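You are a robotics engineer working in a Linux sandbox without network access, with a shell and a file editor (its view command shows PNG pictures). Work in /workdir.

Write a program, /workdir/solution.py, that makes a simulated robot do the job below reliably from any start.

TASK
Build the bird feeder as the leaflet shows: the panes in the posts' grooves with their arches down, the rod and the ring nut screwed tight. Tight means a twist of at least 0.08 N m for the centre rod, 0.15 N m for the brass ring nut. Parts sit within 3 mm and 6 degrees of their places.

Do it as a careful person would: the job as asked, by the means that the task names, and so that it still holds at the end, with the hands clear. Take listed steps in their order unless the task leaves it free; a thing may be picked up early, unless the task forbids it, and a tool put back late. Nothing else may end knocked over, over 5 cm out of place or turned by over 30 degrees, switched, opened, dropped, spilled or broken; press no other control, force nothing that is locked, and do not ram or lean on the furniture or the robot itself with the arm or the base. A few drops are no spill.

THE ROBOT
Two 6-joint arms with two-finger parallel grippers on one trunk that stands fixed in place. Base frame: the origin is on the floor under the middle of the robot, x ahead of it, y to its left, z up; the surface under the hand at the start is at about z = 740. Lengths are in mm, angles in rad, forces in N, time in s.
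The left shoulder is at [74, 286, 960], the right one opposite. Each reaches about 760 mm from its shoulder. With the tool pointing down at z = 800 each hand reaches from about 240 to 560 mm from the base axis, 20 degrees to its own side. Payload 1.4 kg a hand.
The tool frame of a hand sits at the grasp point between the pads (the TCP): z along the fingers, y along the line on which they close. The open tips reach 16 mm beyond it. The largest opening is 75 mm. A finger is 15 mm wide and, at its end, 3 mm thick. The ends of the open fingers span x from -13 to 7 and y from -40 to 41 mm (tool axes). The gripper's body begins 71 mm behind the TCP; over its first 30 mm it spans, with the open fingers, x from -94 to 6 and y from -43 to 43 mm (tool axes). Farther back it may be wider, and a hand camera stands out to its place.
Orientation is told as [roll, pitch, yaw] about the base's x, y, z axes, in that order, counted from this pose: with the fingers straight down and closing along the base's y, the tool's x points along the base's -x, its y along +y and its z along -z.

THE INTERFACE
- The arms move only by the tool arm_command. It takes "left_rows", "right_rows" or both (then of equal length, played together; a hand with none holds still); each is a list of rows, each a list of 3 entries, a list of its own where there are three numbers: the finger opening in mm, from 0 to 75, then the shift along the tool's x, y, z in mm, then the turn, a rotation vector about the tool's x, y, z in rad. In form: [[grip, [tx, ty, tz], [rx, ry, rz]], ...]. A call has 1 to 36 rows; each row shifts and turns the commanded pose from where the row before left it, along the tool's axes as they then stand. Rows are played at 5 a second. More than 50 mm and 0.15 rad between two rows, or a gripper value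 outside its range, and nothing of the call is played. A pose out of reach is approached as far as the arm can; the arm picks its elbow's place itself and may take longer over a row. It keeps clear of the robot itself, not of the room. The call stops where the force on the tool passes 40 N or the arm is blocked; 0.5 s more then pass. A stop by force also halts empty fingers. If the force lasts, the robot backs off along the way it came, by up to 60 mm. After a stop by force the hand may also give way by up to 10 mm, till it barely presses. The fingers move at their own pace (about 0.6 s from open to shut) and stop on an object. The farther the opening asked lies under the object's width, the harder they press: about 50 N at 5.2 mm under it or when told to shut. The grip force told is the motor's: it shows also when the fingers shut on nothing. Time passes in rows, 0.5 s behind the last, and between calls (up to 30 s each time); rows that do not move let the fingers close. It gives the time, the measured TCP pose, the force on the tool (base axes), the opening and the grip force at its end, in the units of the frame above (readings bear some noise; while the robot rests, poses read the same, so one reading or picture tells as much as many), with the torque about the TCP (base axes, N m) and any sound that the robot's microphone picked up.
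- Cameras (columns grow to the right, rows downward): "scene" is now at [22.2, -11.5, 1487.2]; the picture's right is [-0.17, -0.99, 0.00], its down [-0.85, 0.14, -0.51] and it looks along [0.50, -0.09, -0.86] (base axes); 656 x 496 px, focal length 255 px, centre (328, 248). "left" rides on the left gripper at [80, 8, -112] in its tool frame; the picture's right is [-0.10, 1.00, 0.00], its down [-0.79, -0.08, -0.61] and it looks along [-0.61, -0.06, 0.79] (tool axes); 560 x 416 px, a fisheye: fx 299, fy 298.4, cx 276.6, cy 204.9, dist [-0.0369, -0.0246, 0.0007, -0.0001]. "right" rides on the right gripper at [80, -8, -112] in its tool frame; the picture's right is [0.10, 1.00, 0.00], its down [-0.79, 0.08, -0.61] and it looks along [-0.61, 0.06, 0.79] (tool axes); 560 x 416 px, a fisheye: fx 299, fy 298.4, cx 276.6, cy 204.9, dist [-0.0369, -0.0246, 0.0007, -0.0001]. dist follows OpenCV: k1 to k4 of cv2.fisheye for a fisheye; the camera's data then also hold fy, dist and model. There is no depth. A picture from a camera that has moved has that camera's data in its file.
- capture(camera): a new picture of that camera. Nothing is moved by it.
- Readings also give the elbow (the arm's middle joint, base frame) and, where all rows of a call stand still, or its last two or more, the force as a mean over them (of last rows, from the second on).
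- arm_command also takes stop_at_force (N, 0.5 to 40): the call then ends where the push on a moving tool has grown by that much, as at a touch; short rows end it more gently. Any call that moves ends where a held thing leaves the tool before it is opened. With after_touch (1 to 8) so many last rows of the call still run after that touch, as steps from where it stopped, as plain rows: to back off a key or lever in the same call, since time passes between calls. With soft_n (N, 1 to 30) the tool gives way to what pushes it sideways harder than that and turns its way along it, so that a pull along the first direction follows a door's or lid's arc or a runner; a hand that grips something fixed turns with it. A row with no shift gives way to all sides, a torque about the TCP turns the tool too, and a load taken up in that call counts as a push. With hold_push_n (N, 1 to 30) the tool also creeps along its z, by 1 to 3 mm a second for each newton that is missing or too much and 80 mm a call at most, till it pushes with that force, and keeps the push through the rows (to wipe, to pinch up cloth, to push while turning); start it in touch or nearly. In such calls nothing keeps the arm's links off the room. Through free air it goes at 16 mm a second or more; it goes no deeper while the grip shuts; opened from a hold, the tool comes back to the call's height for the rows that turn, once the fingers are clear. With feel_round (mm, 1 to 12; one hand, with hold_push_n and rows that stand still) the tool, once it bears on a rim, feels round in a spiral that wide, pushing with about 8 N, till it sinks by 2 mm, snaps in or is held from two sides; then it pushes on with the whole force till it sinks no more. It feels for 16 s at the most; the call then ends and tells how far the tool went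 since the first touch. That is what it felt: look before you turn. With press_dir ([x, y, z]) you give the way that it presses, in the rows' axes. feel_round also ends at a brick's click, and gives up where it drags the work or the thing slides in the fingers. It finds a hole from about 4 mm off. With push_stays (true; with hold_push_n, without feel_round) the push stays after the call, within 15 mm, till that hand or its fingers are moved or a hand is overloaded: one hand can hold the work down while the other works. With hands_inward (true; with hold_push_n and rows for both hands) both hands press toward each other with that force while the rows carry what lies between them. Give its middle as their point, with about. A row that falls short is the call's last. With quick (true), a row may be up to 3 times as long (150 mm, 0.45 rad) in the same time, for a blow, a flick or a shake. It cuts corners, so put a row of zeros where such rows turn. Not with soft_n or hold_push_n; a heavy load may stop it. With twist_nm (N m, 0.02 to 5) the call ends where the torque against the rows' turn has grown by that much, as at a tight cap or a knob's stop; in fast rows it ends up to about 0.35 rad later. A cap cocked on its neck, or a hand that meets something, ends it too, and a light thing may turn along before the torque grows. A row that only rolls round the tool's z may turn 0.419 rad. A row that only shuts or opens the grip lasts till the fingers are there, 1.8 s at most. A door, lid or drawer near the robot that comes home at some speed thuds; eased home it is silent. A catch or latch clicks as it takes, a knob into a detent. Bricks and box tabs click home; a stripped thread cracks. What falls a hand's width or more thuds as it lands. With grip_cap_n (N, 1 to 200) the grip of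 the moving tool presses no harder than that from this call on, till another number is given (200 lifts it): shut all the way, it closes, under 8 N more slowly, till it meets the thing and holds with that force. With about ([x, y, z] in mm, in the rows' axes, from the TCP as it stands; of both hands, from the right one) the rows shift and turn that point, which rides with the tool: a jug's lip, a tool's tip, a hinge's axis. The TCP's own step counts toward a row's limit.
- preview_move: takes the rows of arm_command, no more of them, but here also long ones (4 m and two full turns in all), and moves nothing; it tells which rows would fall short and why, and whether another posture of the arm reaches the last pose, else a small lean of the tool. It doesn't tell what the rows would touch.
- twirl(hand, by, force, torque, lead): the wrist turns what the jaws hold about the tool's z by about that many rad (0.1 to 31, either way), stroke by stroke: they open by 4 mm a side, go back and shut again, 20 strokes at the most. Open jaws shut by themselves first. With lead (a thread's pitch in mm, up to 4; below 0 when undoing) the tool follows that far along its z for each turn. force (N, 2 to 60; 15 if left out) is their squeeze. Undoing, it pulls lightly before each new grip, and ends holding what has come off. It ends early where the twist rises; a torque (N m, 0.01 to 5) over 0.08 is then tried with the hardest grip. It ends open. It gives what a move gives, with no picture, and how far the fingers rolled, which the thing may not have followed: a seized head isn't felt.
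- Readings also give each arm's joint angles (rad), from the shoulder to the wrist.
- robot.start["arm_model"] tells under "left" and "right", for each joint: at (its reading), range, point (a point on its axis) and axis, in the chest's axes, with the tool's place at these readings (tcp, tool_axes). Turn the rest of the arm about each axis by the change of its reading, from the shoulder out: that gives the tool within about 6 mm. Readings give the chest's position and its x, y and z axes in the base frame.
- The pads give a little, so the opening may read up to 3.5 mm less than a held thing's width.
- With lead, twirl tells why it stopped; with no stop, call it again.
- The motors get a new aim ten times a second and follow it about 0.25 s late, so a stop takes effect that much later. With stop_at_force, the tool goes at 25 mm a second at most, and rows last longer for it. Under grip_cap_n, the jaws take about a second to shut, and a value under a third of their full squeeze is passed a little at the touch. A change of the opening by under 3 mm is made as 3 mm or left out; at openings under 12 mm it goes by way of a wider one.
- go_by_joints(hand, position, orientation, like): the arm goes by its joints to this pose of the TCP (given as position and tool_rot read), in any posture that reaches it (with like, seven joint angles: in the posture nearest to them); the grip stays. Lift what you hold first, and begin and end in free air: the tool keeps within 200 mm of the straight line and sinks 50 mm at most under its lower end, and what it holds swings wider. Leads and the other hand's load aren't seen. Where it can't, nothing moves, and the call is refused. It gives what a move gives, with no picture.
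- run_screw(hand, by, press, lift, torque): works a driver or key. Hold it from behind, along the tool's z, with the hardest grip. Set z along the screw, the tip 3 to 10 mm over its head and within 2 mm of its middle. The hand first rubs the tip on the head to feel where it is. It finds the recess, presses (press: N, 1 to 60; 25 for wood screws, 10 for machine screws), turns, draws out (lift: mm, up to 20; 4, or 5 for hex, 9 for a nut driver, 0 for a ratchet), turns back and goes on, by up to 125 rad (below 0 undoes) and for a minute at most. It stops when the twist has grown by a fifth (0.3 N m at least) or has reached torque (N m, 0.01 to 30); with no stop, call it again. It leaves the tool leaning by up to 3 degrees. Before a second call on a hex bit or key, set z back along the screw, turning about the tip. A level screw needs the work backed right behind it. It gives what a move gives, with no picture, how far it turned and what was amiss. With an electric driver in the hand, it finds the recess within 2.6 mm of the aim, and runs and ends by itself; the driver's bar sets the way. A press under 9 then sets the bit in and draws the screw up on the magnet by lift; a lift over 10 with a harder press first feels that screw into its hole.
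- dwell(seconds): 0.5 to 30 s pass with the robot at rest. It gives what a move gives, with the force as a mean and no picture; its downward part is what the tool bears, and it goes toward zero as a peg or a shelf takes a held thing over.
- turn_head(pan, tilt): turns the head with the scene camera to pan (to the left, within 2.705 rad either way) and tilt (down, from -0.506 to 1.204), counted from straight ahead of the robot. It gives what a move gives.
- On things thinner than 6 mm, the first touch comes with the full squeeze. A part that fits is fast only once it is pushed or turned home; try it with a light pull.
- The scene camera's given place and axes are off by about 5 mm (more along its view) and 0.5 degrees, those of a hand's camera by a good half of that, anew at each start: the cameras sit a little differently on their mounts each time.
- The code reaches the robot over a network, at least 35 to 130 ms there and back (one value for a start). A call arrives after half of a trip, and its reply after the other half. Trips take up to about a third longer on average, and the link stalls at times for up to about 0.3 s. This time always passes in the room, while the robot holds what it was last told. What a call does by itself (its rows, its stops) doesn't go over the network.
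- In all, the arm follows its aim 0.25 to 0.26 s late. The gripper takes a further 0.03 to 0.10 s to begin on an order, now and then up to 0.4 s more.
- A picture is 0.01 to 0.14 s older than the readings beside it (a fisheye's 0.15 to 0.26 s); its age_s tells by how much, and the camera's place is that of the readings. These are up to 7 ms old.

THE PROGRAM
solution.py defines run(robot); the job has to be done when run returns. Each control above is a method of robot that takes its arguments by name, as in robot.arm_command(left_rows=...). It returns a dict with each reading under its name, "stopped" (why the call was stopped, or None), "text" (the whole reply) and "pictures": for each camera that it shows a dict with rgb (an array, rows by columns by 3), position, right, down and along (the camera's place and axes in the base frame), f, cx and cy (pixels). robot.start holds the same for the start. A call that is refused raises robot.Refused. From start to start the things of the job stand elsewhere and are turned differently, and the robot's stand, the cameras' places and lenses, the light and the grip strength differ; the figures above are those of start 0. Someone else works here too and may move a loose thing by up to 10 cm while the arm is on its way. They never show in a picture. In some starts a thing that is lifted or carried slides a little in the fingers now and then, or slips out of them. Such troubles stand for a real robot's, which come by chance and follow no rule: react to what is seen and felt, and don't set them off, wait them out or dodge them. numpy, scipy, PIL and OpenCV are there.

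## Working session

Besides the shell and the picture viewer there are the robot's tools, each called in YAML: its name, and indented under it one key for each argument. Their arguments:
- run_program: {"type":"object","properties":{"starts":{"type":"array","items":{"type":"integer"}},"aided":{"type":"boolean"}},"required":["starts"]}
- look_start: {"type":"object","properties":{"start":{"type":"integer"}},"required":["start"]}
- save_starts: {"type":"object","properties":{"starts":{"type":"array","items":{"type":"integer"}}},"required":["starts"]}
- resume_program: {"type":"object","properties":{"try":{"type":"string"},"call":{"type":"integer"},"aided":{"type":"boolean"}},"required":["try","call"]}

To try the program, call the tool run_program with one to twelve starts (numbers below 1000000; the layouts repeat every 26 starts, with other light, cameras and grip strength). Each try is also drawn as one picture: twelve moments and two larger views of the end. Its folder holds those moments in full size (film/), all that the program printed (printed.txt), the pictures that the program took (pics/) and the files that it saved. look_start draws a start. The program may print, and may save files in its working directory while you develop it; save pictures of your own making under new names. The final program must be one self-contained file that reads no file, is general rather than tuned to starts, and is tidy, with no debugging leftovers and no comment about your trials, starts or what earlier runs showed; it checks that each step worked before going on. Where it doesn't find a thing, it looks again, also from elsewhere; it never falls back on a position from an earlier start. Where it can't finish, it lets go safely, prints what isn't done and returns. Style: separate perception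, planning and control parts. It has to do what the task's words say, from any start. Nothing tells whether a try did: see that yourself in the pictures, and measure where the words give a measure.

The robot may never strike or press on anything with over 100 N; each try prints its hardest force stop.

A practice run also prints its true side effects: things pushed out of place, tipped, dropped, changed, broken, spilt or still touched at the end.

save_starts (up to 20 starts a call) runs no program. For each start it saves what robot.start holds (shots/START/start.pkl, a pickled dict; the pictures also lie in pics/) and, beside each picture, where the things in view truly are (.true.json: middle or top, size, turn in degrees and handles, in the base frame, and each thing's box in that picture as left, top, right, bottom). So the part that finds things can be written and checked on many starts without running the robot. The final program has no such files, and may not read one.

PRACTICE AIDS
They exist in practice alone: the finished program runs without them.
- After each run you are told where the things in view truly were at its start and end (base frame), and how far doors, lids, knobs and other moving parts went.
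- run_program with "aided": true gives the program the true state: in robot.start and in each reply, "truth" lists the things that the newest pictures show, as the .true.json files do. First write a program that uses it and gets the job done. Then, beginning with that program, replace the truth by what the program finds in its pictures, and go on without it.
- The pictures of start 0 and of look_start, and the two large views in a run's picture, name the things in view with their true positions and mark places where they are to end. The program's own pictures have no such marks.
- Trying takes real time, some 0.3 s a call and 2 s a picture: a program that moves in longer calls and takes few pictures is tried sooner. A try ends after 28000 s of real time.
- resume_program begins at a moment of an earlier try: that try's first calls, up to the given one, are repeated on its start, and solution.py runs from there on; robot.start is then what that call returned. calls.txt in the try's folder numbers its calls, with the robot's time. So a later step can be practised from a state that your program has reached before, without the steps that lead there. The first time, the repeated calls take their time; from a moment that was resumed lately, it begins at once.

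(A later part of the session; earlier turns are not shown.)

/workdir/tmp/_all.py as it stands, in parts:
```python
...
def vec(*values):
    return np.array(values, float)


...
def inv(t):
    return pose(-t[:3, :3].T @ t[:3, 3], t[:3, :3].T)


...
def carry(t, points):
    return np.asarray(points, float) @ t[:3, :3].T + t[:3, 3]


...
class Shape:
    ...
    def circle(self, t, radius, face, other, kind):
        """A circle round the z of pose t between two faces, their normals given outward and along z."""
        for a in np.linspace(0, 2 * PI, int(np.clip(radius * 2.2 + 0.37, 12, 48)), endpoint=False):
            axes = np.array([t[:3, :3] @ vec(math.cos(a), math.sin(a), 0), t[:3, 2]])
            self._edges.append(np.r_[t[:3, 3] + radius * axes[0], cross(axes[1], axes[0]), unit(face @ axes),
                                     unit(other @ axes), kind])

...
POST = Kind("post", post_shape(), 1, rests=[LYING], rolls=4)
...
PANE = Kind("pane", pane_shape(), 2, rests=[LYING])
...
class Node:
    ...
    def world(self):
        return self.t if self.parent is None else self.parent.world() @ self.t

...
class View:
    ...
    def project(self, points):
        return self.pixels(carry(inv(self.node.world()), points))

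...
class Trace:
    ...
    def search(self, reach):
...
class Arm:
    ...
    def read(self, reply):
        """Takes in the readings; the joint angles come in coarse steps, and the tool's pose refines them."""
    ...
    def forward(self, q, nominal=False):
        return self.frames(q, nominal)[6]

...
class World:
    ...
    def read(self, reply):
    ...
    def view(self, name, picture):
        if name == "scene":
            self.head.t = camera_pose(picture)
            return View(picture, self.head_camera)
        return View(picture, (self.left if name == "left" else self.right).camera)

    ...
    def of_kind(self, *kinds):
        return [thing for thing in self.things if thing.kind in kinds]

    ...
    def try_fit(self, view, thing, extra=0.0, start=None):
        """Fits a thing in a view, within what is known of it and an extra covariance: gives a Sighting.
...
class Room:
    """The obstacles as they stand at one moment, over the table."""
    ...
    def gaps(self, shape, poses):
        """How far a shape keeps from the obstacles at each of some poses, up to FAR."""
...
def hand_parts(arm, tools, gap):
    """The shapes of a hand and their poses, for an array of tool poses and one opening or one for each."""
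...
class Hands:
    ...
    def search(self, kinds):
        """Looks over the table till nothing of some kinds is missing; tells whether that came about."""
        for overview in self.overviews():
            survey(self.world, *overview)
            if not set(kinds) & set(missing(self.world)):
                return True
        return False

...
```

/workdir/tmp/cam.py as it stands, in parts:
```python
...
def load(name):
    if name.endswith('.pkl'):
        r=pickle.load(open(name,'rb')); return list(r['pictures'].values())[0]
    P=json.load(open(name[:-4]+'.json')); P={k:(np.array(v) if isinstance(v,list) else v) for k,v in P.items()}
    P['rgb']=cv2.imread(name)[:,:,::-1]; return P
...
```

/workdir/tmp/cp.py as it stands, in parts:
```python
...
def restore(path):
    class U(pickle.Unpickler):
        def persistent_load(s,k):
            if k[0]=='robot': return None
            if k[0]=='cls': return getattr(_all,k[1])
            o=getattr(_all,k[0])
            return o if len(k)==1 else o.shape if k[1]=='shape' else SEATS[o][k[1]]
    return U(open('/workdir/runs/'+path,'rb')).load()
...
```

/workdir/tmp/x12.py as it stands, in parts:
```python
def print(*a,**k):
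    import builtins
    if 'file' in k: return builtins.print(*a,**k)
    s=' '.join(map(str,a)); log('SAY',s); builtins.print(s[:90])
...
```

```bash
cd /workdir; cat src/c_robot.py; grep -n "PANE\b\|POST\b\|POST_LENGTH" src/c_things.py; sed -n '/^def pane_shape/,/^def /p;/^def post_shape/,/^def /p;/^def pane_grasps/,/^def /p' src/c_things.py; cat tmp/cp.py
```

```text
FINGERTIP = ((-4.5, 0, 16), (7, 0, 16))


def finger_shape(side):
    """A finger, with its pad in the plane y = 0."""
    s = Shape("dark")
    sections = [(16, -4.5, 2.5), (-14.5, -29, 6.7), (-51.6, -58, 22.2), (-62, -90, 22.5)]
    for grain, pair in zip((4, 8, 12), zip(sections, sections[1:])):
        s.grain = grain
        s.solid([(x, side * y, z) for z, back, thick in pair for x in (back, 7) for y in (0, thick)])
    outer = [(7, side * 1.6, 14), (7, side * 6.7, -14.5), (7, side * 22.2, -51.6)]
    inner = [(-4.5, 0, 16), (-26.4, side * 0.4, -10), (-40, side * 0.7, -30)]
    for a, b in zip(outer, outer[1:]):
        s.line(a, b, X, side * Y + 0.2 * Z, SKIN, 3)
    for a, b in zip(inner, inner[1:]):
        s.line(a, b, -side * Y, Z - X, SKIN, 3)
    return s.done()


def gripper_shape():
    s = Shape("dark", 11)
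    s.box((-94, -43, -98), (7, 43, -62))
    s.grain = 18
    s.cone(shift(-44, 0, 0), -200, 30, -98, 30, None)
    return s.done()


def camera_shape(side):
    """A hand camera's case and bracket, in the tool's frame."""
    s = Shape("dark", 10)
    case = pose((82, side * 8, -114.5), rot(Y * -0.66))
    s.solid(carry(case, list(itertools.product((-12, 12), (-12, 12), (-22, 0)))))
    s.solid([(x, y + dy, z + dz) for x, y, z in ((-16, 0, -124), (85, side * 8, -124))
             for dy in (-6, 6) for dz in (-6, 6)])
    return s.done()


def limb_shape(*rods):
    """A link of an arm, made of round rods, each given by its two ends and its radius."""
    s = Shape("dark", 26)
    for a, b, radius in rods:
        s.cone(pose(a, rotation_onto(Z, vec(*b) - a)), 0, radius, norm(vec(*b) - a), radius, None)
    return s.done()


def plate_shape():
    """The plate that the arms stand on, with their feet."""
    s = Shape("dark")
    s.box((-200, -440, 787), (172, 440, 860))
    for side in (-1, 1):
        s.cone(shift(60, side * 300, 0), 857, 50, 900, 50, None)
    return s.done()
5:POST_LENGTH, TENON, POST_AT = 100.0, 10.0, 45.0
8:EAVE = FLOOR + POST_LENGTH + FRAME_HEIGHT
68:    s.box((-half, -half, 0), (half, half, POST_LENGTH), SKIN, 3.1)
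70:    s.box((-3.9, -3.9, POST_LENGTH), (3.9, 3.9, POST_LENGTH + TENON - 0.7), SKIN, 2.3)
266:POST = Kind("post", post_shape(), 1, rests=[LYING], rolls=4)
267:POST.fits([TENON], (0.8, 0.8), 6)
269:    POST.pinch((0, 0, height), closing, -Z, 16, 2 if height > 60 else 9, fan(1.6), extra)
271:    POST.pinch((0, 0, 16), closing, Z, 16, 2, fan(1.5, 0.3), 0.5)
273:        POST.pinch((0, 0, height), closing, side * cross(closing, Z), 16, 11.5, fan(0.9, 0.3), 0.8 + (abs(height - 50) > 40))
275:PANE = Kind("pane", pane_shape(), 2, rests=[LYING])
276:PANE.fits([POST_LENGTH], (0.9, 0.5), 39, POST, POST_LENGTH + TENON, 1.0)
278:    PANE.pinch((across, 0, 89), Y, -Z, 3, 11, fan(1.05, 0.15), abs(across) / 100)
280:    PANE.pinch((across, 0, height), Y, -np.sign(across) * X, 3, 6, fan(1.2), 0.5)
282:    PANE.pinch((across, 0, 9), side * Y, Z, 3, 9, fan(1.2), 0.8)
284:        PANE.pinch((across, 0, 2), X, side * Y, 24, 10, side * tilts, extra)
285:        PANE.pinch((across, 0, 3.5), X, side * Y, 24, SKIMMING, side * tilts, extra + 0.5)
288:FRAME.fits([TENON], (0.9, 0.9), 45, POST, TIP - FLOOR - POST_LENGTH)
337:STOCK = {POST_RACK: (POST, TENON, [flat(46 * i - 69, 0, 16, PI / 2) for i in range(4)]),
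338:         PANE_RACK: (PANE, 24.0, [flat(40 * i - 60, 0, 4, PI / 2) for i in range(4)]),
347:         POST: [quarter @ shift(-POST_AT, -POST_AT, FLOOR) for quarter in QUARTERS],
348:         PANE: [quarter @ shift(0, POST_AT, FLOOR) for quarter in QUARTERS],
349:         FRAME: [shift(0, 0, FLOOR + POST_LENGTH)],
def post_shape(half=7.85):
    """A post; its grooves face along +x and +y, and widen at the top."""
    s = Shape("red", 5)
    s.box((-half, -half, 0), (half, half, POST_LENGTH), SKIN, 3.1)
    s.box((-3.9, -3.9, 0.7 - TENON), (3.9, 3.9, 0), SKIN, 2.3)
    s.box((-3.9, -3.9, POST_LENGTH), (3.9, 3.9, POST_LENGTH + TENON - 0.7), SKIN, 2.3)
    for (d, e), k in itertools.product(((X, Y), (Y, X)), SIDES):
        for wide, low, high, pitch in ((2.2, 0.5, 88, 5.3), (3.25, 91, 100, 2.3)):
            s.line(half * d + wide * k * e + low * Z, half * d + wide * k * e + high * Z, d, -k * e, LIT, pitch)
    return s.done()


def pane_shape(half=40.0, high=98.0, arch=17.0):
def pane_shape(half=40.0, high=98.0, arch=17.0):
    s = Shape("glass", 6)
    s.box((-half, -1.5, arch), (half, 1.5, high))
    outline = [vec(-half, 0, 0), vec(-half, 0, high), vec(half, 0, high), vec(half, 0, 0)]
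    outline += [arch * vec(math.cos(a), 0, math.sin(a)) for a in np.linspace(0, PI, 7)]
    for k in SIDES:
        s.box((k * arch, -1.5, 0), (k * half, 1.5, arch))
        for a, b in zip(outline, outline[1:] + outline[:1]):
            s.line(a + 1.5 * k * Y, b + 1.5 * k * Y, cross(b - a, Y), k * Y, SKIN, 3.1)
    return s.done()


def frame_shape():
from lib import *
import lib,_all
def restore(path):
    class U(pickle.Unpickler):
        def persistent_load(s,k):
            if k[0]=='robot': return None
            if k[0]=='cls': return getattr(_all,k[1])
            o=getattr(_all,k[0])
            return o if len(k)==1 else o.shape if k[1]=='shape' else SEATS[o][k[1]]
    return U(open('/workdir/runs/'+path,'rb')).load()
def views(run,cp,first,pick):
    """yield (call, world, view) for chosen calls with the checkpoint's estimate; first = call number of log entry 0"""
    W=restore(f'{run}/cp{cp:04d}.pkl').world
    for i,(n,kw,r,tag) in enumerate(load(run)):
        if 'left_position' in r: W.read(r)
        if n=='capture' and i+first in pick: yield i+first,W,W.view(kw['camera'],r['pictures'][kw['camera']])
def zoom(view,things,W,point,half=60,scale=5,marks=True):
    c=view.project(point); x0,y0=np.clip(np.rint(c-half).astype(int),0,view.size-2*half)
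    im=cv2.resize(view.rgb[y0:y0+2*half,x0:x0+2*half,::-1].astype(np.uint8),None,fx=scale,fy=scale,interpolation=cv2.INTER_CUBIC)
    for t in things:
        for u in Trace(view,t,W.blinds()).pixels: cv2.circle(im,tuple(np.rint(((u-(x0,y0)+.5)*scale-.5)*16).astype(int)),16,(0,255,0),-1,cv2.LINE_AA,4)
    return np.ascontiguousarray(im[::-1,::-1])
```

```bash
cd /workdir/tmp; cat > g1.py <<'E'
from cp import *
import re,glob,sys
# clearance of the hand to the posts at the end of lowering a pane and along the back-off
for run in sorted(glob.glob('/workdir/runs/03[24]_start*')):
    name=os.path.basename(run); lines=open(run+'/dev.txt').read().splitlines(); L=None
    cps=[(int(l.split()[0]),l.split()[-1]) for l in lines if 'CHECKPOINT' in l]
    for (n0,_),(n,k) in zip(cps,cps[1:]):
        if k!='pane': continue
        part=[l for l in lines if l.split() and l.split()[0].isdigit() and n0<=int(l.split()[0])<=n]
        lg=[l for l in part if ' leave' in l]
        if not lg: continue
        m=int(lg[-1].split()[0]); side=[l for l in part if 'let_go' in l][-1].split()[3]
        try: W=restore(f'{name}/cp{n:04d}.pkl').world
        except Exception as e: print(name,e); break
        L=L or load(name); arm=W.left if side=='left' else W.right
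        qs=[]
        for i in (m,m+1,m+2):
            W.read(L[i][2]); qs.append((arm.q.copy(),arm.gap))
        posts=[p for p in W.of_kind(POST) if p.seat is not None]
        R=Room(posts); path=np.linspace(qs[1][0],qs[2][0],8)
        tool=arm.forward(qs[0][0])
        def cl(q,g): return np.min([R.gaps(s,p) for s,p in hand_parts(arm,arm.forward(np.atleast_2d(q)),g)])
        sh=[re.search(r'n(\d+) sh([\d.]+)',l).groups() for l in part if int(l.split()[0])>m and ' fit post ' in l and 'rack' not in l]
        print(name[4:],n,side[0],'tilt %.2f'%math.acos(-tool[2,2]),'x up' if tool[2,0]>0 else 'x dn','low %.1f open %.1f back %.1f'%(cl(qs[0][0],2),cl(qs[1][0],11),cl(path,11)),' '.join(b for a,b in sh if int(a)>35)[:30])
E
OMP_NUM_THREADS=1 python3 g1.py 2>&1 | awk '{print}' | sort -k13,13n | cut -c1-110 | head -100
```

```text
start41 504 r tilt 0.33 x up low -0.1 open 0.1 back 0.1 0.75 0.91
start64 481 r tilt 0.66 x dn low 0.4 open 0.6 back 0.6 0.74 0.31 0.77 0.85
start43 588 r tilt 0.31 x up low 1.0 open 0.7 back 0.7 0.55 0.41
start40 422 r tilt 0.31 x up low 0.7 open 0.8 back 0.8 0.84 0.05 0.16
start69 1087 r tilt 0.32 x up low 1.2 open 1.2 back 0.9 0.72
start69 982 r tilt 0.59 x dn low 2.2 open 2.1 back 1.6 0.80 0.55 0.92
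start43 479 r tilt 0.58 x dn low 3.2 open 2.7 back 1.9 0.60 0.57 0.90
start44 413 r tilt 0.74 x dn low 2.8 open 2.3 back 2.3 0.91 0.63 0.72 0.79
start68 837 r tilt 0.75 x dn low 4.0 open 4.0 back 2.3 0.88 0.75 0.92
start68 875 r tilt 0.76 x dn low 2.9 open 3.9 back 2.4 0.78 0.44 0.80
start27 432 r tilt 0.78 x dn low 3.8 open 3.5 back 2.5 0.66 0.88 0.80
start35 542 r tilt 0.61 x dn low 2.5 open 2.5 back 2.5 0.69 0.49 0.81
start44 1133 l tilt 0.76 x dn low 2.9 open 2.9 back 2.7 0.70 0.14 0.88
start69 1017 r tilt 0.77 x dn low 3.2 open 2.7 back 2.7 0.79 0.25 0.91
start62 541 r tilt 0.76 x dn low 2.8 open 3.8 back 3.0 0.76 0.88 0.76
start63 524 l tilt 0.75 x dn low 3.5 open 3.8 back 3.0 0.32 0.70 0.88
start66 1034 r tilt 0.78 x dn low 3.0 open 3.2 back 3.2 0.76 0.29 0.90
start66 539 r tilt 0.30 x dn low 3.9 open 3.5 back 3.2 0.15 0.71 0.69 0.85
start34 513 r tilt 0.75 x dn low 4.3 open 3.5 back 3.5 0.79 0.85
start34 570 r tilt 0.75 x dn low 3.4 open 3.8 back 3.7 0.70 0.33 0.90
start45 425 r tilt 0.76 x dn low 3.8 open 4.8 back 3.8 0.87 0.68 0.91
start54 500 r tilt 0.75 x dn low 4.4 open 4.3 back 3.8 0.70 0.73 0.89
start62 503 r tilt 0.75 x dn low 3.8 open 3.8 back 3.8 0.69 0.30 0.90
start27 466 r tilt 0.77 x dn low 6.0 open 5.8 back 3.9 0.72 0.81 0.71 0.81
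start30 559 r tilt 0.76 x dn low 4.4 open 5.4 back 3.9 0.76 0.79 0.82
start39 421 r tilt 0.76 x dn low 3.7 open 4.1 back 4.0 0.80 0.74 0.82
start64 535 r tilt 1.06 x dn low 5.3 open 4.3 back 4.0 0.44 0.79 0.79
start52 417 r tilt 0.75 x dn low 4.4 open 4.9 back 4.1 0.86 0.64 0.90
start54 536 r tilt 0.74 x dn low 4.1 open 4.1 back 4.1 0.78 0.76 0.84
start31 477 r tilt 0.75 x dn low 4.9 open 6.4 back 4.3 0.64 0.74 0.86
start34 444 r tilt 0.75 x dn low 4.4 open 4.4 back 4.3 0.68 0.62 0.87
start34 481 r tilt 0.76 x dn low 4.7 open 4.8 back 4.3 0.60 0.86 0.85
start40 475 r tilt 0.75 x dn low 5.3 open 5.2 back 4.3 0.65 0.85 0.75 0.81
start64 445 r tilt 0.75 x dn low 4.4 open 4.5 back 4.3 0.62 0.82
start44 1647 l tilt 0.74 x dn low 4.8 open 4.5 back 4.5 0.76 0.65 0.88
start69 1053 r tilt 0.75 x dn low 4.5 open 4.5 back 4.5 0.72 0.59 0.90
start32 485 r tilt 0.76 x dn low 4.8 open 4.6 back 4.6 0.89 0.71 0.79 0.75
start33 444 r tilt 0.75 x dn low 5.1 open 6.4 back 4.6 0.82 0.78 0.84
start45 469 r tilt 0.75 x dn low 4.6 open 4.6 back 4.6 0.31 0.76 0.82
start55 430 r tilt 0.76 x dn low 5.2 open 5.4 back 4.6 0.91 0.59 0.87
start55 464 r tilt 0.75 x dn low 4.5 open 5.9 back 4.6 0.26 0.67 0.90
start33 512 r tilt 0.76 x dn low 5.2 open 4.7 back 4.7 0.84 0.78 0.79
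start40 599 r tilt 0.76 x dn low 5.1 open 4.7 back 4.7 0.44 0.12 0.89
start42 457 r tilt 0.75 x dn low 5.0 open 4.7 back 4.7 0.66 0.82 0.85
start43 548 r tilt 0.75 x dn low 4.6 open 4.7 back 4.7 0.83 0.18 0.89
start44 670 r tilt 0.75 x dn low 5.6 open 5.3 back 4.7 0.13 0.71 0.35
start32 517 r tilt 0.75 x dn low 4.8 open 4.8 back 4.8 0.86 0.60 0.89
start55 394 r tilt 0.76 x dn low 5.5 open 5.5 back 4.8 0.79 0.69 0.86
start44 1811 r tilt 0.73 x dn low 5.3 open 5.0 back 4.9 0.77 0.23 0.65 0.88
start44 448 r tilt 0.75 x dn low 5.4 open 5.1 back 4.9 0.79 0.13 0.42
start59 537 r tilt 0.76 x dn low 5.2 open 4.9 back 4.9 0.61 0.77 0.89
start63 470 r tilt 0.75 x dn low 5.2 open 5.4 back 4.9 0.75 0.42 0.87
start41 368 r tilt 0.75 x dn low 5.2 open 5.0 back 5.0 0.83 0.80
start41 438 r tilt 0.75 x dn low 5.0 open 5.0 back 5.0 0.48 0.70 0.86 0.69
start45 510 r tilt 0.75 x dn low 4.7 open 5.8 back 5.0 0.43 0.85
start52 452 r tilt 0.74 x dn low 4.4 open 5.0 back 5.0 0.79 0.27 0.88
start32 451 r tilt 0.75 x dn low 6.1 open 6.1 back 5.1 0.62 0.68 0.75 0.69
start59 573 r tilt 0.74 x dn low 5.2 open 5.1 back 5.1 0.78 0.29 0.90
start30 593 r tilt 0.75 x dn low 5.3 open 5.2 back 5.2 0.66 0.70 0.77
start33 410 r tilt 0.75 x dn low 5.2 open 6.8 back 5.2 0.74 0.67 0.83
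start35 429 r tilt 0.76 x dn low 5.1 open 5.2 back 5.2 0.76 0.89 0.69
start44 1228 r tilt 0.73 x dn low 5.5 open 5.6 back 5.2 0.00 0.62 0.91
start54 444 r tilt 0.75 x dn low 4.5 open 6.1 back 5.2 0.67 0.72 0.85
start33 476 r tilt 0.75 x dn low 5.8 open 5.3 back 5.3 0.40 0.76 0.84 0.74
start44 1867 r tilt 0.77 x dn low 6.3 open 6.3 back 5.3 0.87 0.78 0.81
start59 647 r tilt 0.76 x dn low 5.6 open 5.3 back 5.3 0.81 0.89 0.75
start63 433 r tilt 0.77 x dn low 4.9 open 5.3 back 5.3 0.80 0.68 0.88
start66 982 l tilt 0.77 x dn low 5.0 open 5.3 back 5.3 0.76 0.20 0.33
start68 793 r tilt 0.75 x dn low 5.4 open 5.3 back 5.3 0.86 0.80 0.78
start30 662 r tilt 0.76 x dn low 5.3 open 5.4 back 5.4 0.61 0.78 0.90
start31 569 r tilt 0.74 x dn low 4.5 open 6.0 back 5.4 0.78 0.42 0.76 0.88
start35 463 r tilt 0.74 x dn low 5.1 open 5.4 back 5.4 0.45 0.72 0.84 0.74
start31 444 r tilt 0.73 x dn low 6.5 open 6.2 back 5.5 0.57 0.86 0.85 0.81
start35 392 r tilt 0.74 x dn low 5.1 open 6.5 back 5.5 0.70 0.88 0.79 0.73
start39 453 r tilt 0.75 x dn low 5.6 open 5.5 back 5.5 0.68 0.66 0.89
start39 489 r tilt 0.75 x dn low 5.3 open 5.6 back 5.5 0.82 0.56 0.91
start43 512 r tilt 0.75 x dn low 4.9 open 5.9 back 5.5 0.61 0.09 0.90
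start62 462 r tilt 0.75 x dn low 5.4 open 5.7 back 5.5 0.65 0.87 0.74 0.81
start68 944 r tilt 0.76 x dn low 5.0 open 5.8 back 5.5 0.39 0.80 0.86
start39 525 r tilt 0.75 x dn low 5.5 open 5.6 back 5.6 0.87 0.64
start42 559 r tilt 0.76 x dn low 5.8 open 5.7 back 5.6 0.39 0.78 0.90
start44 827 l tilt 0.74 x dn low 6.2 open 5.9 back 5.6 0.07 0.02
start54 570 r tilt 0.75 x dn low 5.8 open 6.4 back 5.6 0.76 0.80 0.87
start63 400 r tilt 0.76 x dn low 5.2 open 6.4 back 5.6 0.89 0.65 0.70 0.80
start27 398 r tilt 0.75 x dn low 5.3 open 6.7 back 5.7 0.86 0.61 0.86
start52 518 r tilt 0.75 x dn low 6.7 open 6.5 back 5.7 0.79 0.75 0.84
start59 609 r tilt 0.76 x dn low 5.9 open 5.7 back 5.7 0.47 0.69 0.84
start41 400 r tilt 0.76 x dn low 6.4 open 6.5 back 6.0 0.82 0.37 0.90
start52 484 r tilt 0.73 x dn low 6.2 open 7.0 back 6.0 0.72 0.87
start62 618 r tilt 0.75 x dn low 6.0 open 6.5 back 6.0 0.55 0.68 0.88 0.82
start31 536 r tilt 0.76 x dn low 6.5 open 6.2 back 6.2 0.86 0.59 0.88
start40 512 r tilt 0.74 x dn low 5.5 open 6.2 back 6.2 0.59 0.82 0.79
start42 504 r tilt 0.75 x dn low 6.5 open 6.8 back 6.3 0.91 0.65 0.86
start66 608 r tilt 0.74 x dn low 7.0 open 6.3 back 6.3 0.51 0.88 0.87
start66 644 r tilt 0.76 x dn low 5.7 open 6.8 back 6.3 0.14 0.33
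start44 1746 r tilt 0.76 x dn low 5.6 open 6.5 back 6.4 0.87 0.65 0.85 0.75
start66 928 r tilt 0.74 x dn low 6.5 open 6.7 back 6.4 0.88 0.21 0.88
start45 544 r tilt 0.75 x dn low 6.5 open 6.6 back 6.5 0.79 0.89
start55 501 r tilt 0.75 x dn low 6.5 open 6.6 back 6.5 0.75
start27 500 r tilt 0.75 x dn low 6.4 open 7.0 back 6.8 0.81 0.88
```

```bash
cd /workdir/tmp; cat > g2.py <<'E'
from cp import *
name='034_start44'; W=restore(f'{name}/cp0448.pkl').world; L=load(name); arm=W.right
pane=[p for p in W.of_kind(PANE) if p.seat is not None]
print([np.round(p.t[:3,3]) for p in pane])
p=[x for x in pane if x.t[1,3]*0==0][-1]
for p in pane:
  print('pane',np.round(p.t[:3,3]))
  for i in (444,445,446):
    W.read(L[i][2]); t=inv(p.world())@arm.tool.world()
    print(i,t[:3,3].round(1),t[:3,2].round(2),'lower edge',carry(t,vec(7,0,16)).round(1),carry(t,vec(7,0,-30)).round(1))
print(L[446][1]); print(L[445][1]); print(L[445][2]['text']); print(L[446][2]['text'])
W.read(L[447][2]); v=W.view('left',L[447][2]['pictures']['left'])
im=cv2.resize(v.rgb[...,::-1].astype(np.uint8),None,fx=4,fy=4,interpolation=cv2.INTER_CUBIC)
for i,c in ((445,(0,0,255)),(446,(0,255,0))):
    q=W.left.q; W.read(L[i][2]); 
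    for f in arm.fingers:
        for z in np.arange(16,-60,-2):
            u=v.project(carry(f.world(),vec(7,0,z))); cv2.circle(im,tuple(np.rint((u+.5)*4-.5).astype(int)),2,c,-1)
for q in W.of_kind(POST):
    for k in q.shape.corners:
        u=v.project(carry(q.world(),k)); cv2.circle(im,tuple(np.rint((u+.5)*4-.5).astype(int)),2,(255,255,0),-1)
cv2.imwrite('o.png',im[::-1,::-1][650:1500,900:1800])
E
OMP_NUM_THREADS=1 python3 g2.py
```

```text
[array([ 0., 45., 25.]), array([ -0., -45.,  25.])]
pane [ 0. 45. 25.]
444 [  9.1  88.2 102.1] [-0.68 -0.01 -0.74] lower edge [ 3.4 88.1 85.6] [ 34.6  88.6 119.4]
445 [  9.3  88.3 101.8] [-0.68 -0.01 -0.73] lower edge [ 3.6 88.2 85.3] [ 34.8  88.6 119.1]
446 [ 34.   89.6 126.6] [-0.68 -0.01 -0.74] lower edge [ 28.3  89.5 110.1] [ 59.5  90.  143.9]
pane [ -0. -45.  25.]
444 [ 10.1  -0.3 101.8] [-0.68 -0.01 -0.73] lower edge [ 4.4 -0.4 85.3] [ 35.6  -0.2 119.1]
445 [ 10.3  -0.3 101.6] [-0.68 -0.   -0.73] lower edge [ 4.6 -0.4 85.1] [ 35.8  -0.2 118.9]
446 [ 34.8   0.8 126.4] [-0.68 -0.01 -0.74] lower edge [ 29.1   0.6 109.8] [ 60.3   0.9 143.7]
{'right_rows': [[11.0, [0.027618725252636978, 1.1399358573830227, -13.749324328053149], [0.003090850171851548, -3.698320125501062e-05, 0.005554827003908947]], [11.0, [-0.10212752964071115, 0.5034196246457441, -16.202427609101846], [4.5854726060418505e-05, -0.000786099047482769, 0.00018620476807817727]], [11.0, [-1.4744568480538192, -0.8772443027078793, -9.872259989593886], [0.0028318404671966056, -0.0026563462072930113, -0.002455159914214125]], [11.0, [0.0, 0.0, 0.0], [0.0, 0.0, 0.0]]]}
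{'right_rows': [[11.0, [0.0, 0.0, 0.0], [0.0, 0.0, 0.0]]], 'grip_cap_n': 200.0}
time: 917.2
left_position: [264.6, 58.2, 959.0]
left_tool_rot: [-0.457, -0.733, 0.288]
left_force: [-0.8, -0.3, 1.2]
left_mean force: [0.09, -0.55, 0.19]
left_moment: [0.06, 0.03, 0.03]
left_finger_gap: 44.1
left_grip_force: 0.0
left_joint angles: [1.011, -0.349, 0.0, 2.374, 0.398, 2.049, 0.937]
left_elbow: [23.1, 360.1, 1207.9]
right_position: [385.6, 17.9, 866.3]
right_tool_rot: [-0.011, -0.744, 1.632]
right_force: [-0.3, 0.6, 0.7]
right_mean force: [0.59, 0.07, 0.75]
right_moment: [-0.02, 0.05, 0.01]
right_finger_gap: 10.9
right_grip_force: 0.1
right_joint angles: [0.627, 0.49, 0.0, 1.765, 0.419, 0.969, -0.853]
right_elbow: [177.0, -215.2, 1193.1]
right joints allow a turn about the tool's z of: [2.967, -1.222]
chest position: [0.0, -0.1, 959.9]
chest axes: [[1.0, 0.0, 0.0], [0.0, 1.0, 0.0], [0.0, 0.0, 1.0]]
head pan, tilt: [0.0, 1.052]
time: 918.6
left_position: [264.6, 58.2, 959.0]
left_tool_rot: [-0.457, -0.733, 0.288]
left_force: [0.4, -0.1, -0.4]
left_moment: [0.05, 0.03, -0.02]
left_finger_gap: 44.1
left_grip_force: 0.0
left_joint angles: [1.011, -0.349, 0.0, 2.374, 0.398, 2.049, 0.937]
left_elbow: [23.1, 360.1, 1207.9]
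right_position: [386.5, -6.4, 891.2]
right_tool_rot: [-0.005, -0.745, 1.627]
right_force: [0.5, 1.1, 0.0]
right_moment: [0.0, -0.01, 0.04]
right_finger_gap: 10.9
right_grip_force: 0.0
right_joint angles: [0.574, 0.415, 0.0, 1.763, 0.529, 0.944, -0.908]
right_elbow: [165.9, -231.0, 1201.0]
right joints allow a turn about the tool's z of: [3.142, -1.047]
chest position: [0.0, -0.1, 959.9]
chest axes: [[1.0, 0.0, 0.0], [0.0, 1.0, 0.0], [0.0, 0.0, 1.0]]
head pan, tilt: [0.0, 1.052]Traceback (most recent call last):
  File "/workdir/tmp/g2.py", line 12, in <module>
    W.read(L[447][2]); v=W.view('left',L[447][2]['pictures']['left'])
    ~~~~~~^^^^^^^^^^^
  File "/workdir/tmp/_all.py", line 1185, in read
    arm.read(reply)
    ~~~~~~~~^^^^^^^
  File "/workdir/tmp/_all.py", line 998, in read
    q = np.array(reply[self.name + "_joint angles"])[self.real]
                 ~~~~~^^^^^^^^^^^^^^^^^^^^^^^^^^^^^
KeyError: 'left_joint angles'
```

View /workdir/tmp/o.png

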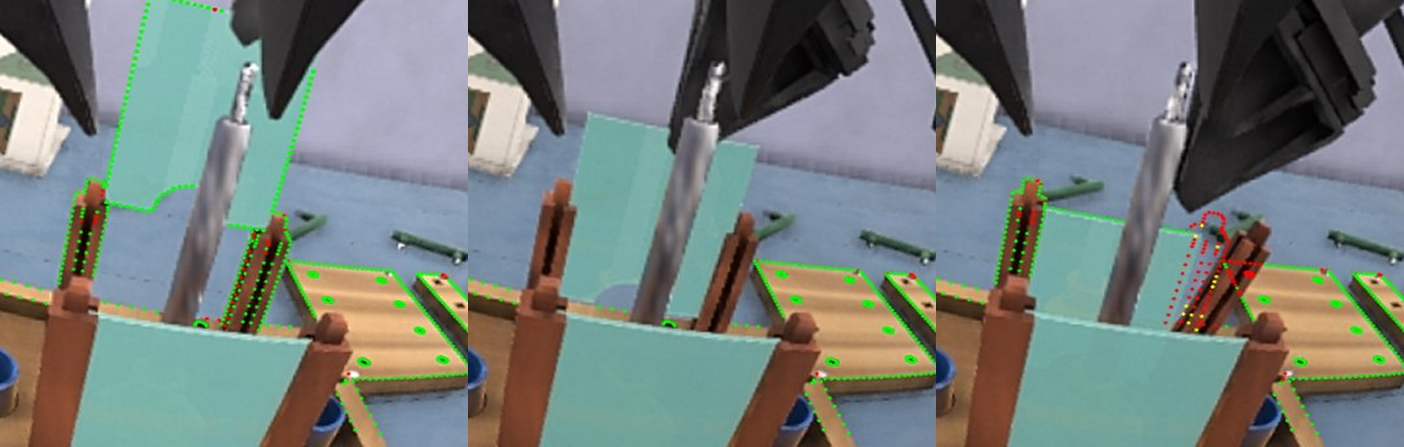

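```bash
cd /workdir/tmp; cat > g3.py <<'E'
from cp import *
import re,glob,sys
# after each pane: do the posts show leaning?
out=[]
for run in sorted(glob.glob('/workdir/runs/03[24]_start*'))[int(sys.argv[1])::2]:
    name=os.path.basename(run); lines=open(run+'/dev.txt').read().splitlines(); L=None
    cps=[(int(l.split()[0]),l.split()[-1]) for l in lines if 'CHECKPOINT' in l]
    done=0
    for (n0,_),(n,k) in zip(cps,cps[1:]):
        if k!='pane' or done>=4: continue
        done+=1
        part=[l for l in lines if l.split() and l.split()[0].isdigit() and n0<=int(l.split()[0])<=n]
        idx=[i for i,l in enumerate(part) if ' leave' in l]
        if not idx: continue
        m=int(part[idx[-1]].split()[0]); h=re.search(r'h (-?[\d.]+) err\[([^\]]*)\]\[([^\]]*)\]',part[idx[-1]-1])
        W=restore(f'{name}/cp{n:04d}.pkl').world; L=L or load(name)
        res={}; t0=time.time()
        for i in range(m,n+1):
            c,kw,r,_=L[i]
            if 'left_position' in r: W.read(r)
            if c=='capture':
                v=W.view(kw['camera'],r['pictures'][kw['camera']])
                for j,p in enumerate(W.of_kind(POST)):
                    s=W.try_fit(v,p)
                    res.setdefault(j,[]).append('%d/%.2f'%(s.count,s.share))
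        print(name[4:],n,'h',h and h.group(1),h and ' '.join(h.group(3).split()),' | '.join(' '.join(x[:3]) for x in res.values()),flush=True)
E
(OMP_NUM_THREADS=1 python3 g3.py 0 > g3a.txt 2>&1 &  OMP_NUM_THREADS=1 python3 g3.py 1 > g3b.txt 2>&1; wait); cat g3a.txt g3b.txt | sort | cut -c1-130
```

```text
start27 398 h 1.6 3. 2. 1. 59/0.85 168/0.69 | 38/0.86 65/0.86 | 63/0.62 27/0.64 | 18/0.75 112/0.91
start27 432 h 3.2 8. -5. 1. 72/0.65 18/0.62 | 16/0.59 67/0.63 | 63/0.88 40/0.83 | 51/0.68 74/0.70
start27 466 h 2.0 -5. -3. -1. 59/0.72 50/0.71 | 69/0.61 129/0.84 | 41/0.85 64/0.29 | 58/0.78 52/0.79
start27 500 h 2.2 4. 1. -4. 37/0.79 41/0.43 | 35/0.49 51/0.79 | 52/0.62 68/0.64 | 51/0.81 31/0.70
start30 559 h 0.5 2. -1. 4. 11/0.65 107/0.87 | 36/0.76 19/0.72 | 41/0.72 61/0.84 | 43/0.84 168/0.75
start30 593 h 1.8 -2. 3. 2. 109/0.70 31/0.78 | 40/0.85 72/0.62 | 54/0.70 47/0.77 | 124/0.85 85/0.77
start30 629 h 1.4 1. -7. 1. 38/0.45 56/0.87 | 38/0.86 69/0.65 | 48/0.61 71/0.62 | 47/0.72 29/0.63
start30 662 h 2.1 2. 0. -3. 21/0.41 36/0.45 | 74/0.61 56/0.90 | 3/0.00 46/0.79 | 42/0.79 31/0.76
start31 444 h 0.7 2. -5. -1. 17/0.74 113/0.88 | 64/0.59 55/0.85 | 37/0.86 53/0.76 | 40/0.76 168/0.74
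start31 477 h 0.3 -1. -6. -1. 66/0.64 54/0.85 | 52/0.66 124/0.88 | 29/0.83 116/0.55 | 62/0.76 23/0.76
start31 536 h 3.4 -0. 2. -3. 38/0.64 59/0.58 | 37/0.63 47/0.75 | 38/0.86 56/0.89 | 73/0.61 28/0.74
start31 569 h 0.4 5. -1. 3. 64/0.77 27/0.73 | 39/0.44 53/0.88 | 51/0.65 70/0.66 | 26/0.69 29/0.57
start32 451 h 2.4 2. 0. 2. 49/0.65 42/0.75 | 116/0.67 58/0.88 | 61/0.90 165/0.86 | 76/0.91 124/0.91
start32 485 h 1.7 -0. -1. -1. 68/0.88 57/0.81 | 28/0.79 72/0.64 | 106/0.76 47/0.79 | 123/0.88 77/0.67
start32 517 h 2.8 -1. 2. 4. 37/0.67 48/0.41 | 22/0.50 119/0.91 | 38/0.86 19/0.68 | 74/0.60 57/0.87
start32 551 h 1.1 0. -2. -4. 2/0.12 67/0.64 | 41/0.85 39/0.78 | 34/0.57 35/0.49 | 36/0.71 17/0.65
start33 410 h 0.8 -2. 4. 0. 106/0.75 24/0.73 | 75/0.80 124/0.86 | 115/0.68 52/0.84 | 35/0.80 167/0.88
start33 444 h 0.7 -1. -0. 0. 5/0.45 63/0.59 | 51/0.84 23/0.62 | 45/0.76 38/0.82 | 55/0.69 78/0.85
start33 476 h 2.7 1. -3. -3. 36/0.40 51/0.84 | 34/0.78 65/0.75 | 58/0.66 73/0.63 | 124/0.76 46/0.75
start33 512 h 1.7 -4. -2. 2. 27/0.42 39/0.44 | 50/0.86 37/0.77 | 2/0.00 58/0.66 | 45/0.78 13/0.63
start34 444 h 1.2 2. -2. -3. 116/0.68 70/0.86 | 44/0.78 175/0.84 | 42/0.62 49/0.82 | 124/0.76 128/0.87
start34 481 h 1.1 -0. 2. -4. 44/0.72 114/0.69 | 74/0.59 54/0.85 | 60/0.86 17/0.70 | 52/0.72 114/0.93
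start34 513 h 1.2 -2. 2. 3. 10/0.50 117/0.90 | 31/0.73 16/0.68 | 23/0.38 49/0.38 | 50/0.62 55/0.85
start34 570 h 1.2 -0. 3. 5. 76/0.65 24/0.73 | 35/0.59 72/0.64 | 47/0.89 35/0.49 | 47/0.28 60/0.86
start35 392 h 0.9 -3. -3. 0. 54/0.83 47/0.79 | 42/0.88 50/0.75 | 75/0.72 168/0.72 | 26/0.78 106/0.88
start35 429 h 1.6 -0. 4. 2. 57/0.81 35/0.83 | 46/0.50 48/0.74 | 57/0.89 33/0.74 | 53/0.81 85/0.73
start35 463 h 1.0 3. 2. 4. 42/0.77 68/0.64 | 45/0.45 51/0.86 | 46/0.83 59/0.80 | 63/0.72 45/0.78
start35 542 h 4.4 3. -1. 2. 33/0.77 44/0.42 | 47/0.72 71/0.65 | 61/0.69 53/0.63 | 39/0.51 62/0.81
start39 421 h 1.3 -0. -2. -3. 65/0.79 27/0.55 | 80/0.86 124/0.88 | 106/0.79 67/0.84 | 59/0.82 168/0.73
start39 453 h 1.0 -1. -6. -2. 38/0.68 66/0.89 | 108/0.85 84/0.70 | 26/0.69 73/0.65 | 97/0.78 25/0.68
start39 489 h 1.3 -4. 4. 0. 32/0.37 46/0.35 | 43/0.82 63/0.91 | 23/0.66 111/0.90 | 63/0.65 28/0.74
start39 525 h 0.9 1. -4. 1. 22/0.29 61/0.66 | 40/0.87 20/0.58 | 58/0.64 36/0.83 | 48/0.85 35/0.46
start40 422 h 4.4 7. -5. 2. 37/0.84 39/0.09 | 34/0.62 119/0.73 | 26/0.78 103/0.81 | 52/0.05 15/0.24
start40 475 h 1.0 -0. 2. 2. 33/0.85 124/0.88 | 80/0.66 46/0.81 | 73/0.80 54/0.83 | 69/0.05 112/0.23
start40 512 h 1.9 1. 1. -2. 53/0.69 24/0.57 | 16/0.59 63/0.64 | 39/0.80 37/0.81 | 38/0.30 56/0.08
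start40 599 h 2.0 2. 0. -2. 51/0.88 33/0.49 | 44/0.42 65/0.89 | 44/0.60 59/0.78 | 54/0.12 24/0.27
start41 368 h 1.9 1. -2. -3. 18/0.62 110/0.85 | 34/0.78 29/0.63 | 40/0.83 65/0.82 | 47/0.60 167/0.75
start41 400 h 1.9 1. 5. 2. 55/0.84 29/0.80 | 125/0.89 72/0.62 | 60/0.27 63/0.91 | 31/0.76 82/0.69
start41 438 h 0.9 -2. -2. -2. 37/0.47 52/0.86 | 33/0.85 63/0.61 | 57/0.63 73/0.62 | 50/0.70 52/0.72
start41 504 h 4.8 -4. 13. 3. 24/0.53 52/0.43 | 66/0.67 23/0.62 | 15/0.19 55/0.39 | 75/0.91 15/0.62
start42 424 h 0.9 -3. -5. -5. 18/0.75 112/0.85 | 65/0.66 64/0.81 | 40/0.83 34/0.72 | 43/0.73 168/0.76
start42 457 h 2.9 -2. -2. -2. 55/0.72 67/0.82 | 59/0.75 124/0.88 | 29/0.77 116/0.55 | 90/0.80 29/0.77
start42 504 h 2.1 -5. 3. 6. 51/0.63 55/0.62 | 32/0.61 49/0.75 | 74/0.91 64/0.87 | 63/0.64 31/0.62
start42 559 h 1.4 1. -1. -3. 40/0.39 26/0.72 | 66/0.75 63/0.91 | 46/0.77 71/0.61 | 55/0.75 34/0.50
start43 479 h 0.1 -2. 4. -1. 33/0.79 34/0.57 | 56/0.71 123/0.94 | 52/0.62 74/0.89 | 53/0.02 168/0.09
start43 512 h 1.8 -3. 2. -1. 43/0.71 115/0.56 | 62/0.68 63/0.88 | 48/0.61 124/0.90 | 79/0.09 31/0.08
start43 548 h 0.9 -0. 3. 1. 36/0.83 53/0.85 | 31/0.62 54/0.65 | 15/0.43 64/0.64 | 56/0.19 28/0.12
start43 588 h 2.5 -3. 4. 1. 58/0.62 40/0.48 | 74/0.54 15/0.52 | 40/0.43 34/0.60 | 31/0.03 50/0.02
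start44 413 h -0.4 1. 1. -2. 61/0.91 45/0.67 | 73/0.63 55/0.79 | 56/0.81 166/0.78 | 27/0.82 112/0.92
start44 448 h 2.9 2. -1. -4. 52/0.88 116/0.52 | 46/0.58 124/0.87 | 67/0.79 22/0.71 | 70/0.17 68/0.43
start44 670 h 3.4 1. 0. 3. 73/0.13 38/0.07 | 47/0.02 54/0.07 | 62/0.69 21/0.59 | 75/0.35 51/0.07
start44 827 h 0.9 -0. 3. 1. 0/0.00 63/0.14 | 52/0.07 35/0.10 | 16/0.59 38/0.50 | 44/0.02 28/0.00
start45 425 h 0.4 -3. -4. -2. 49/0.89 25/0.65 | 66/0.64 64/0.90 | 51/0.75 108/0.85 | 57/0.81 168/0.79
start45 469 h 1.6 0. 1. -2. 87/0.90 71/0.62 | 56/0.35 61/0.79 | 78/0.77 35/0.76 | 36/0.67 85/0.75
start45 510 h 1.6 -6. -4. 2. 26/0.78 64/0.61 | 49/0.56 73/0.66 | 34/0.50 62/0.85 | 32/0.61 31/0.78
start45 544 h 1.9 -5. 1. -1. 57/0.79 35/0.76 | 19/0.24 60/0.62 | 54/0.77 37/0.49 | 55/0.89 24/0.67
start52 417 h 0.3 -1. -4. -0. 10/0.62 117/0.87 | 44/0.86 25/0.71 | 62/0.74 67/0.86 | 50/0.82 168/0.76
start52 452 h 1.9 0. -3. 2. 64/0.79 34/0.78 | 103/0.91 56/0.73 | 65/0.27 63/0.88 | 25/0.77 85/0.76
start52 484 h 1.0 -3. -5. -1. 35/0.41 65/0.87 | 33/0.82 65/0.58 | 37/0.63 73/0.63 | 103/0.73 24/0.57
start52 518 h 2.8 -2. -1. -3. 30/0.42 38/0.45 | 46/0.79 37/0.84 | 7/0.23 50/0.79 | 50/0.75 31/0.78
start54 444 h 1.8 0. -5. 5. 29/0.77 167/0.77 | 117/0.79 124/0.87 | 116/0.68 67/0.89 | 54/0.72 24/0.73
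start54 500 h 1.0 2. -1. 1. 99/0.89 124/0.85 | 112/0.74 66/0.89 | 63/0.74 25/0.74 | 30/0.78 115/0.73
start54 536 h 1.1 -1. -6. -3. 43/0.78 28/0.59 | 49/0.80 39/0.84 | 0/0.00 64/0.64 | 30/0.56 59/0.63
start54 570 h 0.9 3. 2. -3. 44/0.76 65/0.89 | 6/0.33 63/0.62 | 27/0.42 34/0.53 | 50/0.80 25/0.65
start55 394 h 2.4 -1. 5. -1. 108/0.79 27/0.64 | 114/0.69 52/0.84 | 69/0.81 124/0.85 | 52/0.72 167/0.83
start55 430 h 1.7 -1. 1. -1. 50/0.68 116/0.63 | 23/0.66 113/0.90 | 75/0.91 65/0.89 | 74/0.60 21/0.70
start55 464 h 1.0 -3. -1. -1. 62/0.26 66/0.92 | 74/0.88 72/0.64 | 49/0.85 60/0.70 | 62/0.66 22/0.54
start55 501 h 1.6 2. -2. 2. 10/0.31 60/0.61 | 32/0.79 35/0.83 | 37/0.77 30/0.72 | 29/0.51 35/0.49
start59 537 h 2.4 -3. -0. -2. 21/0.74 110/0.89 | 35/0.85 27/0.76 | 36/0.76 168/0.79 | 52/0.71 65/0.89
start59 573 h 0.9 5. 0. -0. 73/0.80 29/0.80 | 78/0.83 72/0.62 | 37/0.74 83/0.80 | 64/0.27 66/0.90
start59 609 h 2.3 1. 5. 2. 39/0.49 63/0.84 | 56/0.89 63/0.67 | 59/0.69 31/0.81 | 34/0.75 72/0.64
start59 647 h 2.5 -7. 6. 3. 37/0.44 35/0.49 | 71/0.65 38/0.80 | 75/0.89 25/0.61 | 5/0.00 50/0.75
start62 462 h 0.6 -2. -4. 5. 20/0.73 108/0.89 | 62/0.72 46/0.75 | 52/0.76 168/0.75 | 41/0.85 53/0.83
start62 503 h 0.2 2. 1. -3. 55/0.70 28/0.71 | 68/0.84 72/0.62 | 57/0.86 83/0.76 | 65/0.30 67/0.90
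start62 541 h 2.1 -1. 5. -0. 28/0.56 56/0.68 | 62/0.71 39/0.76 | 43/0.86 24/0.43 | 0/0.00 63/0.65
start62 618 h 0.9 -5. -5. -0. 38/0.57 53/0.86 | 45/0.88 37/0.44 | 55/0.74 48/0.76 | 52/0.66 72/0.59
start63 400 h 2.6 1. 1. -2. 58/0.91 48/0.70 | 67/0.85 168/0.76 | 73/0.65 45/0.84 | 57/0.79 101/0.88
start63 433 h 2.8 5. -4. -1. 37/0.84 72/0.64 | 123/0.92 84/0.81 | 55/0.80 59/0.89 | 116/0.70 26/0.78
start63 470 h 2.8 -4. -1. 1. 26/0.66 65/0.63 | 110/0.75 28/0.74 | 62/0.59 72/0.63 | 37/0.42 61/0.87
start63 524 h 2.5 3. -0. -3. 44/0.34 61/0.87 | 54/0.72 30/0.69 | 63/0.65 72/0.60 | 41/0.85 30/0.56
start64 445 h 0.7 -1. -3. -1. 24/0.73 28/0.71 | 20/0.58 107/0.88 | 24/0.70 168/0.74 | 49/0.58 64/0.86
start64 481 h 1.7 -4. 6. 3. 93/0.78 71/0.57 | 58/0.77 36/0.67 | 47/0.85 94/0.72 | 63/0.32 60/0.85
start64 535 h -0.0 0. 3. -0. 70/0.91 24/0.77 | 44/0.46 51/0.82 | 64/0.79 1/0.14 | 35/0.59 62/0.59
start66 539 h 2.5 -5. 3. 1. 99/0.19 52/0.69 | 57/0.73 75/0.85 | 82/0.85 165/0.84 | 41/0.77 123/0.87
start66 574 h 1.7 -1. -2. -2. 21/0.30 59/0.12 | 68/0.07 33/0.59 | 53/0.83 85/0.77 | 39/0.87 29/0.77
start66 608 h 1.4 -4. 2. 5. 43/0.10 58/0.17 | 49/0.65 60/0.18 | 74/0.50 34/0.75 | 46/0.88 48/0.85
start66 644 h 2.0 -5. 4. -3. 33/0.00 62/0.13 | 55/0.03 72/0.12 | 35/0.15 49/0.35 | 35/0.20 37/0.12
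start68 793 h 2.0 4. 2. -1. 19/0.68 105/0.87 | 44/0.86 60/0.79 | 50/0.75 26/0.75 | 56/0.84 168/0.78
start68 837 h 1.3 1. 2. 3. 41/0.70 82/0.80 | 5/0.27 50/0.79 | 46/0.88 65/0.92 | 47/0.75 20/0.69
start68 875 h 1.2 2. -1. -4. 93/0.79 64/0.81 | 30/0.81 129/0.89 | 54/0.80 63/0.26 | 39/0.44 19/0.60
start68 944 h 0.3 -2. -2. -4. 38/0.39 30/0.67 | 60/0.79 59/0.88 | 39/0.80 72/0.64 | 72/0.60 35/0.41
start69 1017 h 1.0 2. -3. -4. 65/0.80 20/0.77 | 58/0.86 74/0.79 | 71/0.84 71/0.64 | 65/0.24 70/0.91
start69 1053 h 0.1 2. -2. 1. 50/0.68 70/0.88 | 61/0.66 53/0.81 | 43/0.73 64/0.70 | 43/0.88 72/0.64
start69 1087 h 4.6 -6. 11. -1. 18/0.50 49/0.62 | 35/0.83 17/0.70 | 74/0.61 29/0.37 | 31/0.38 53/0.36
start69 982 h 0.3 -1. 2. -2. 22/0.54 123/0.90 | 54/0.73 168/0.78 | 41/0.81 29/0.80 | 57/0.54 79/0.92
```

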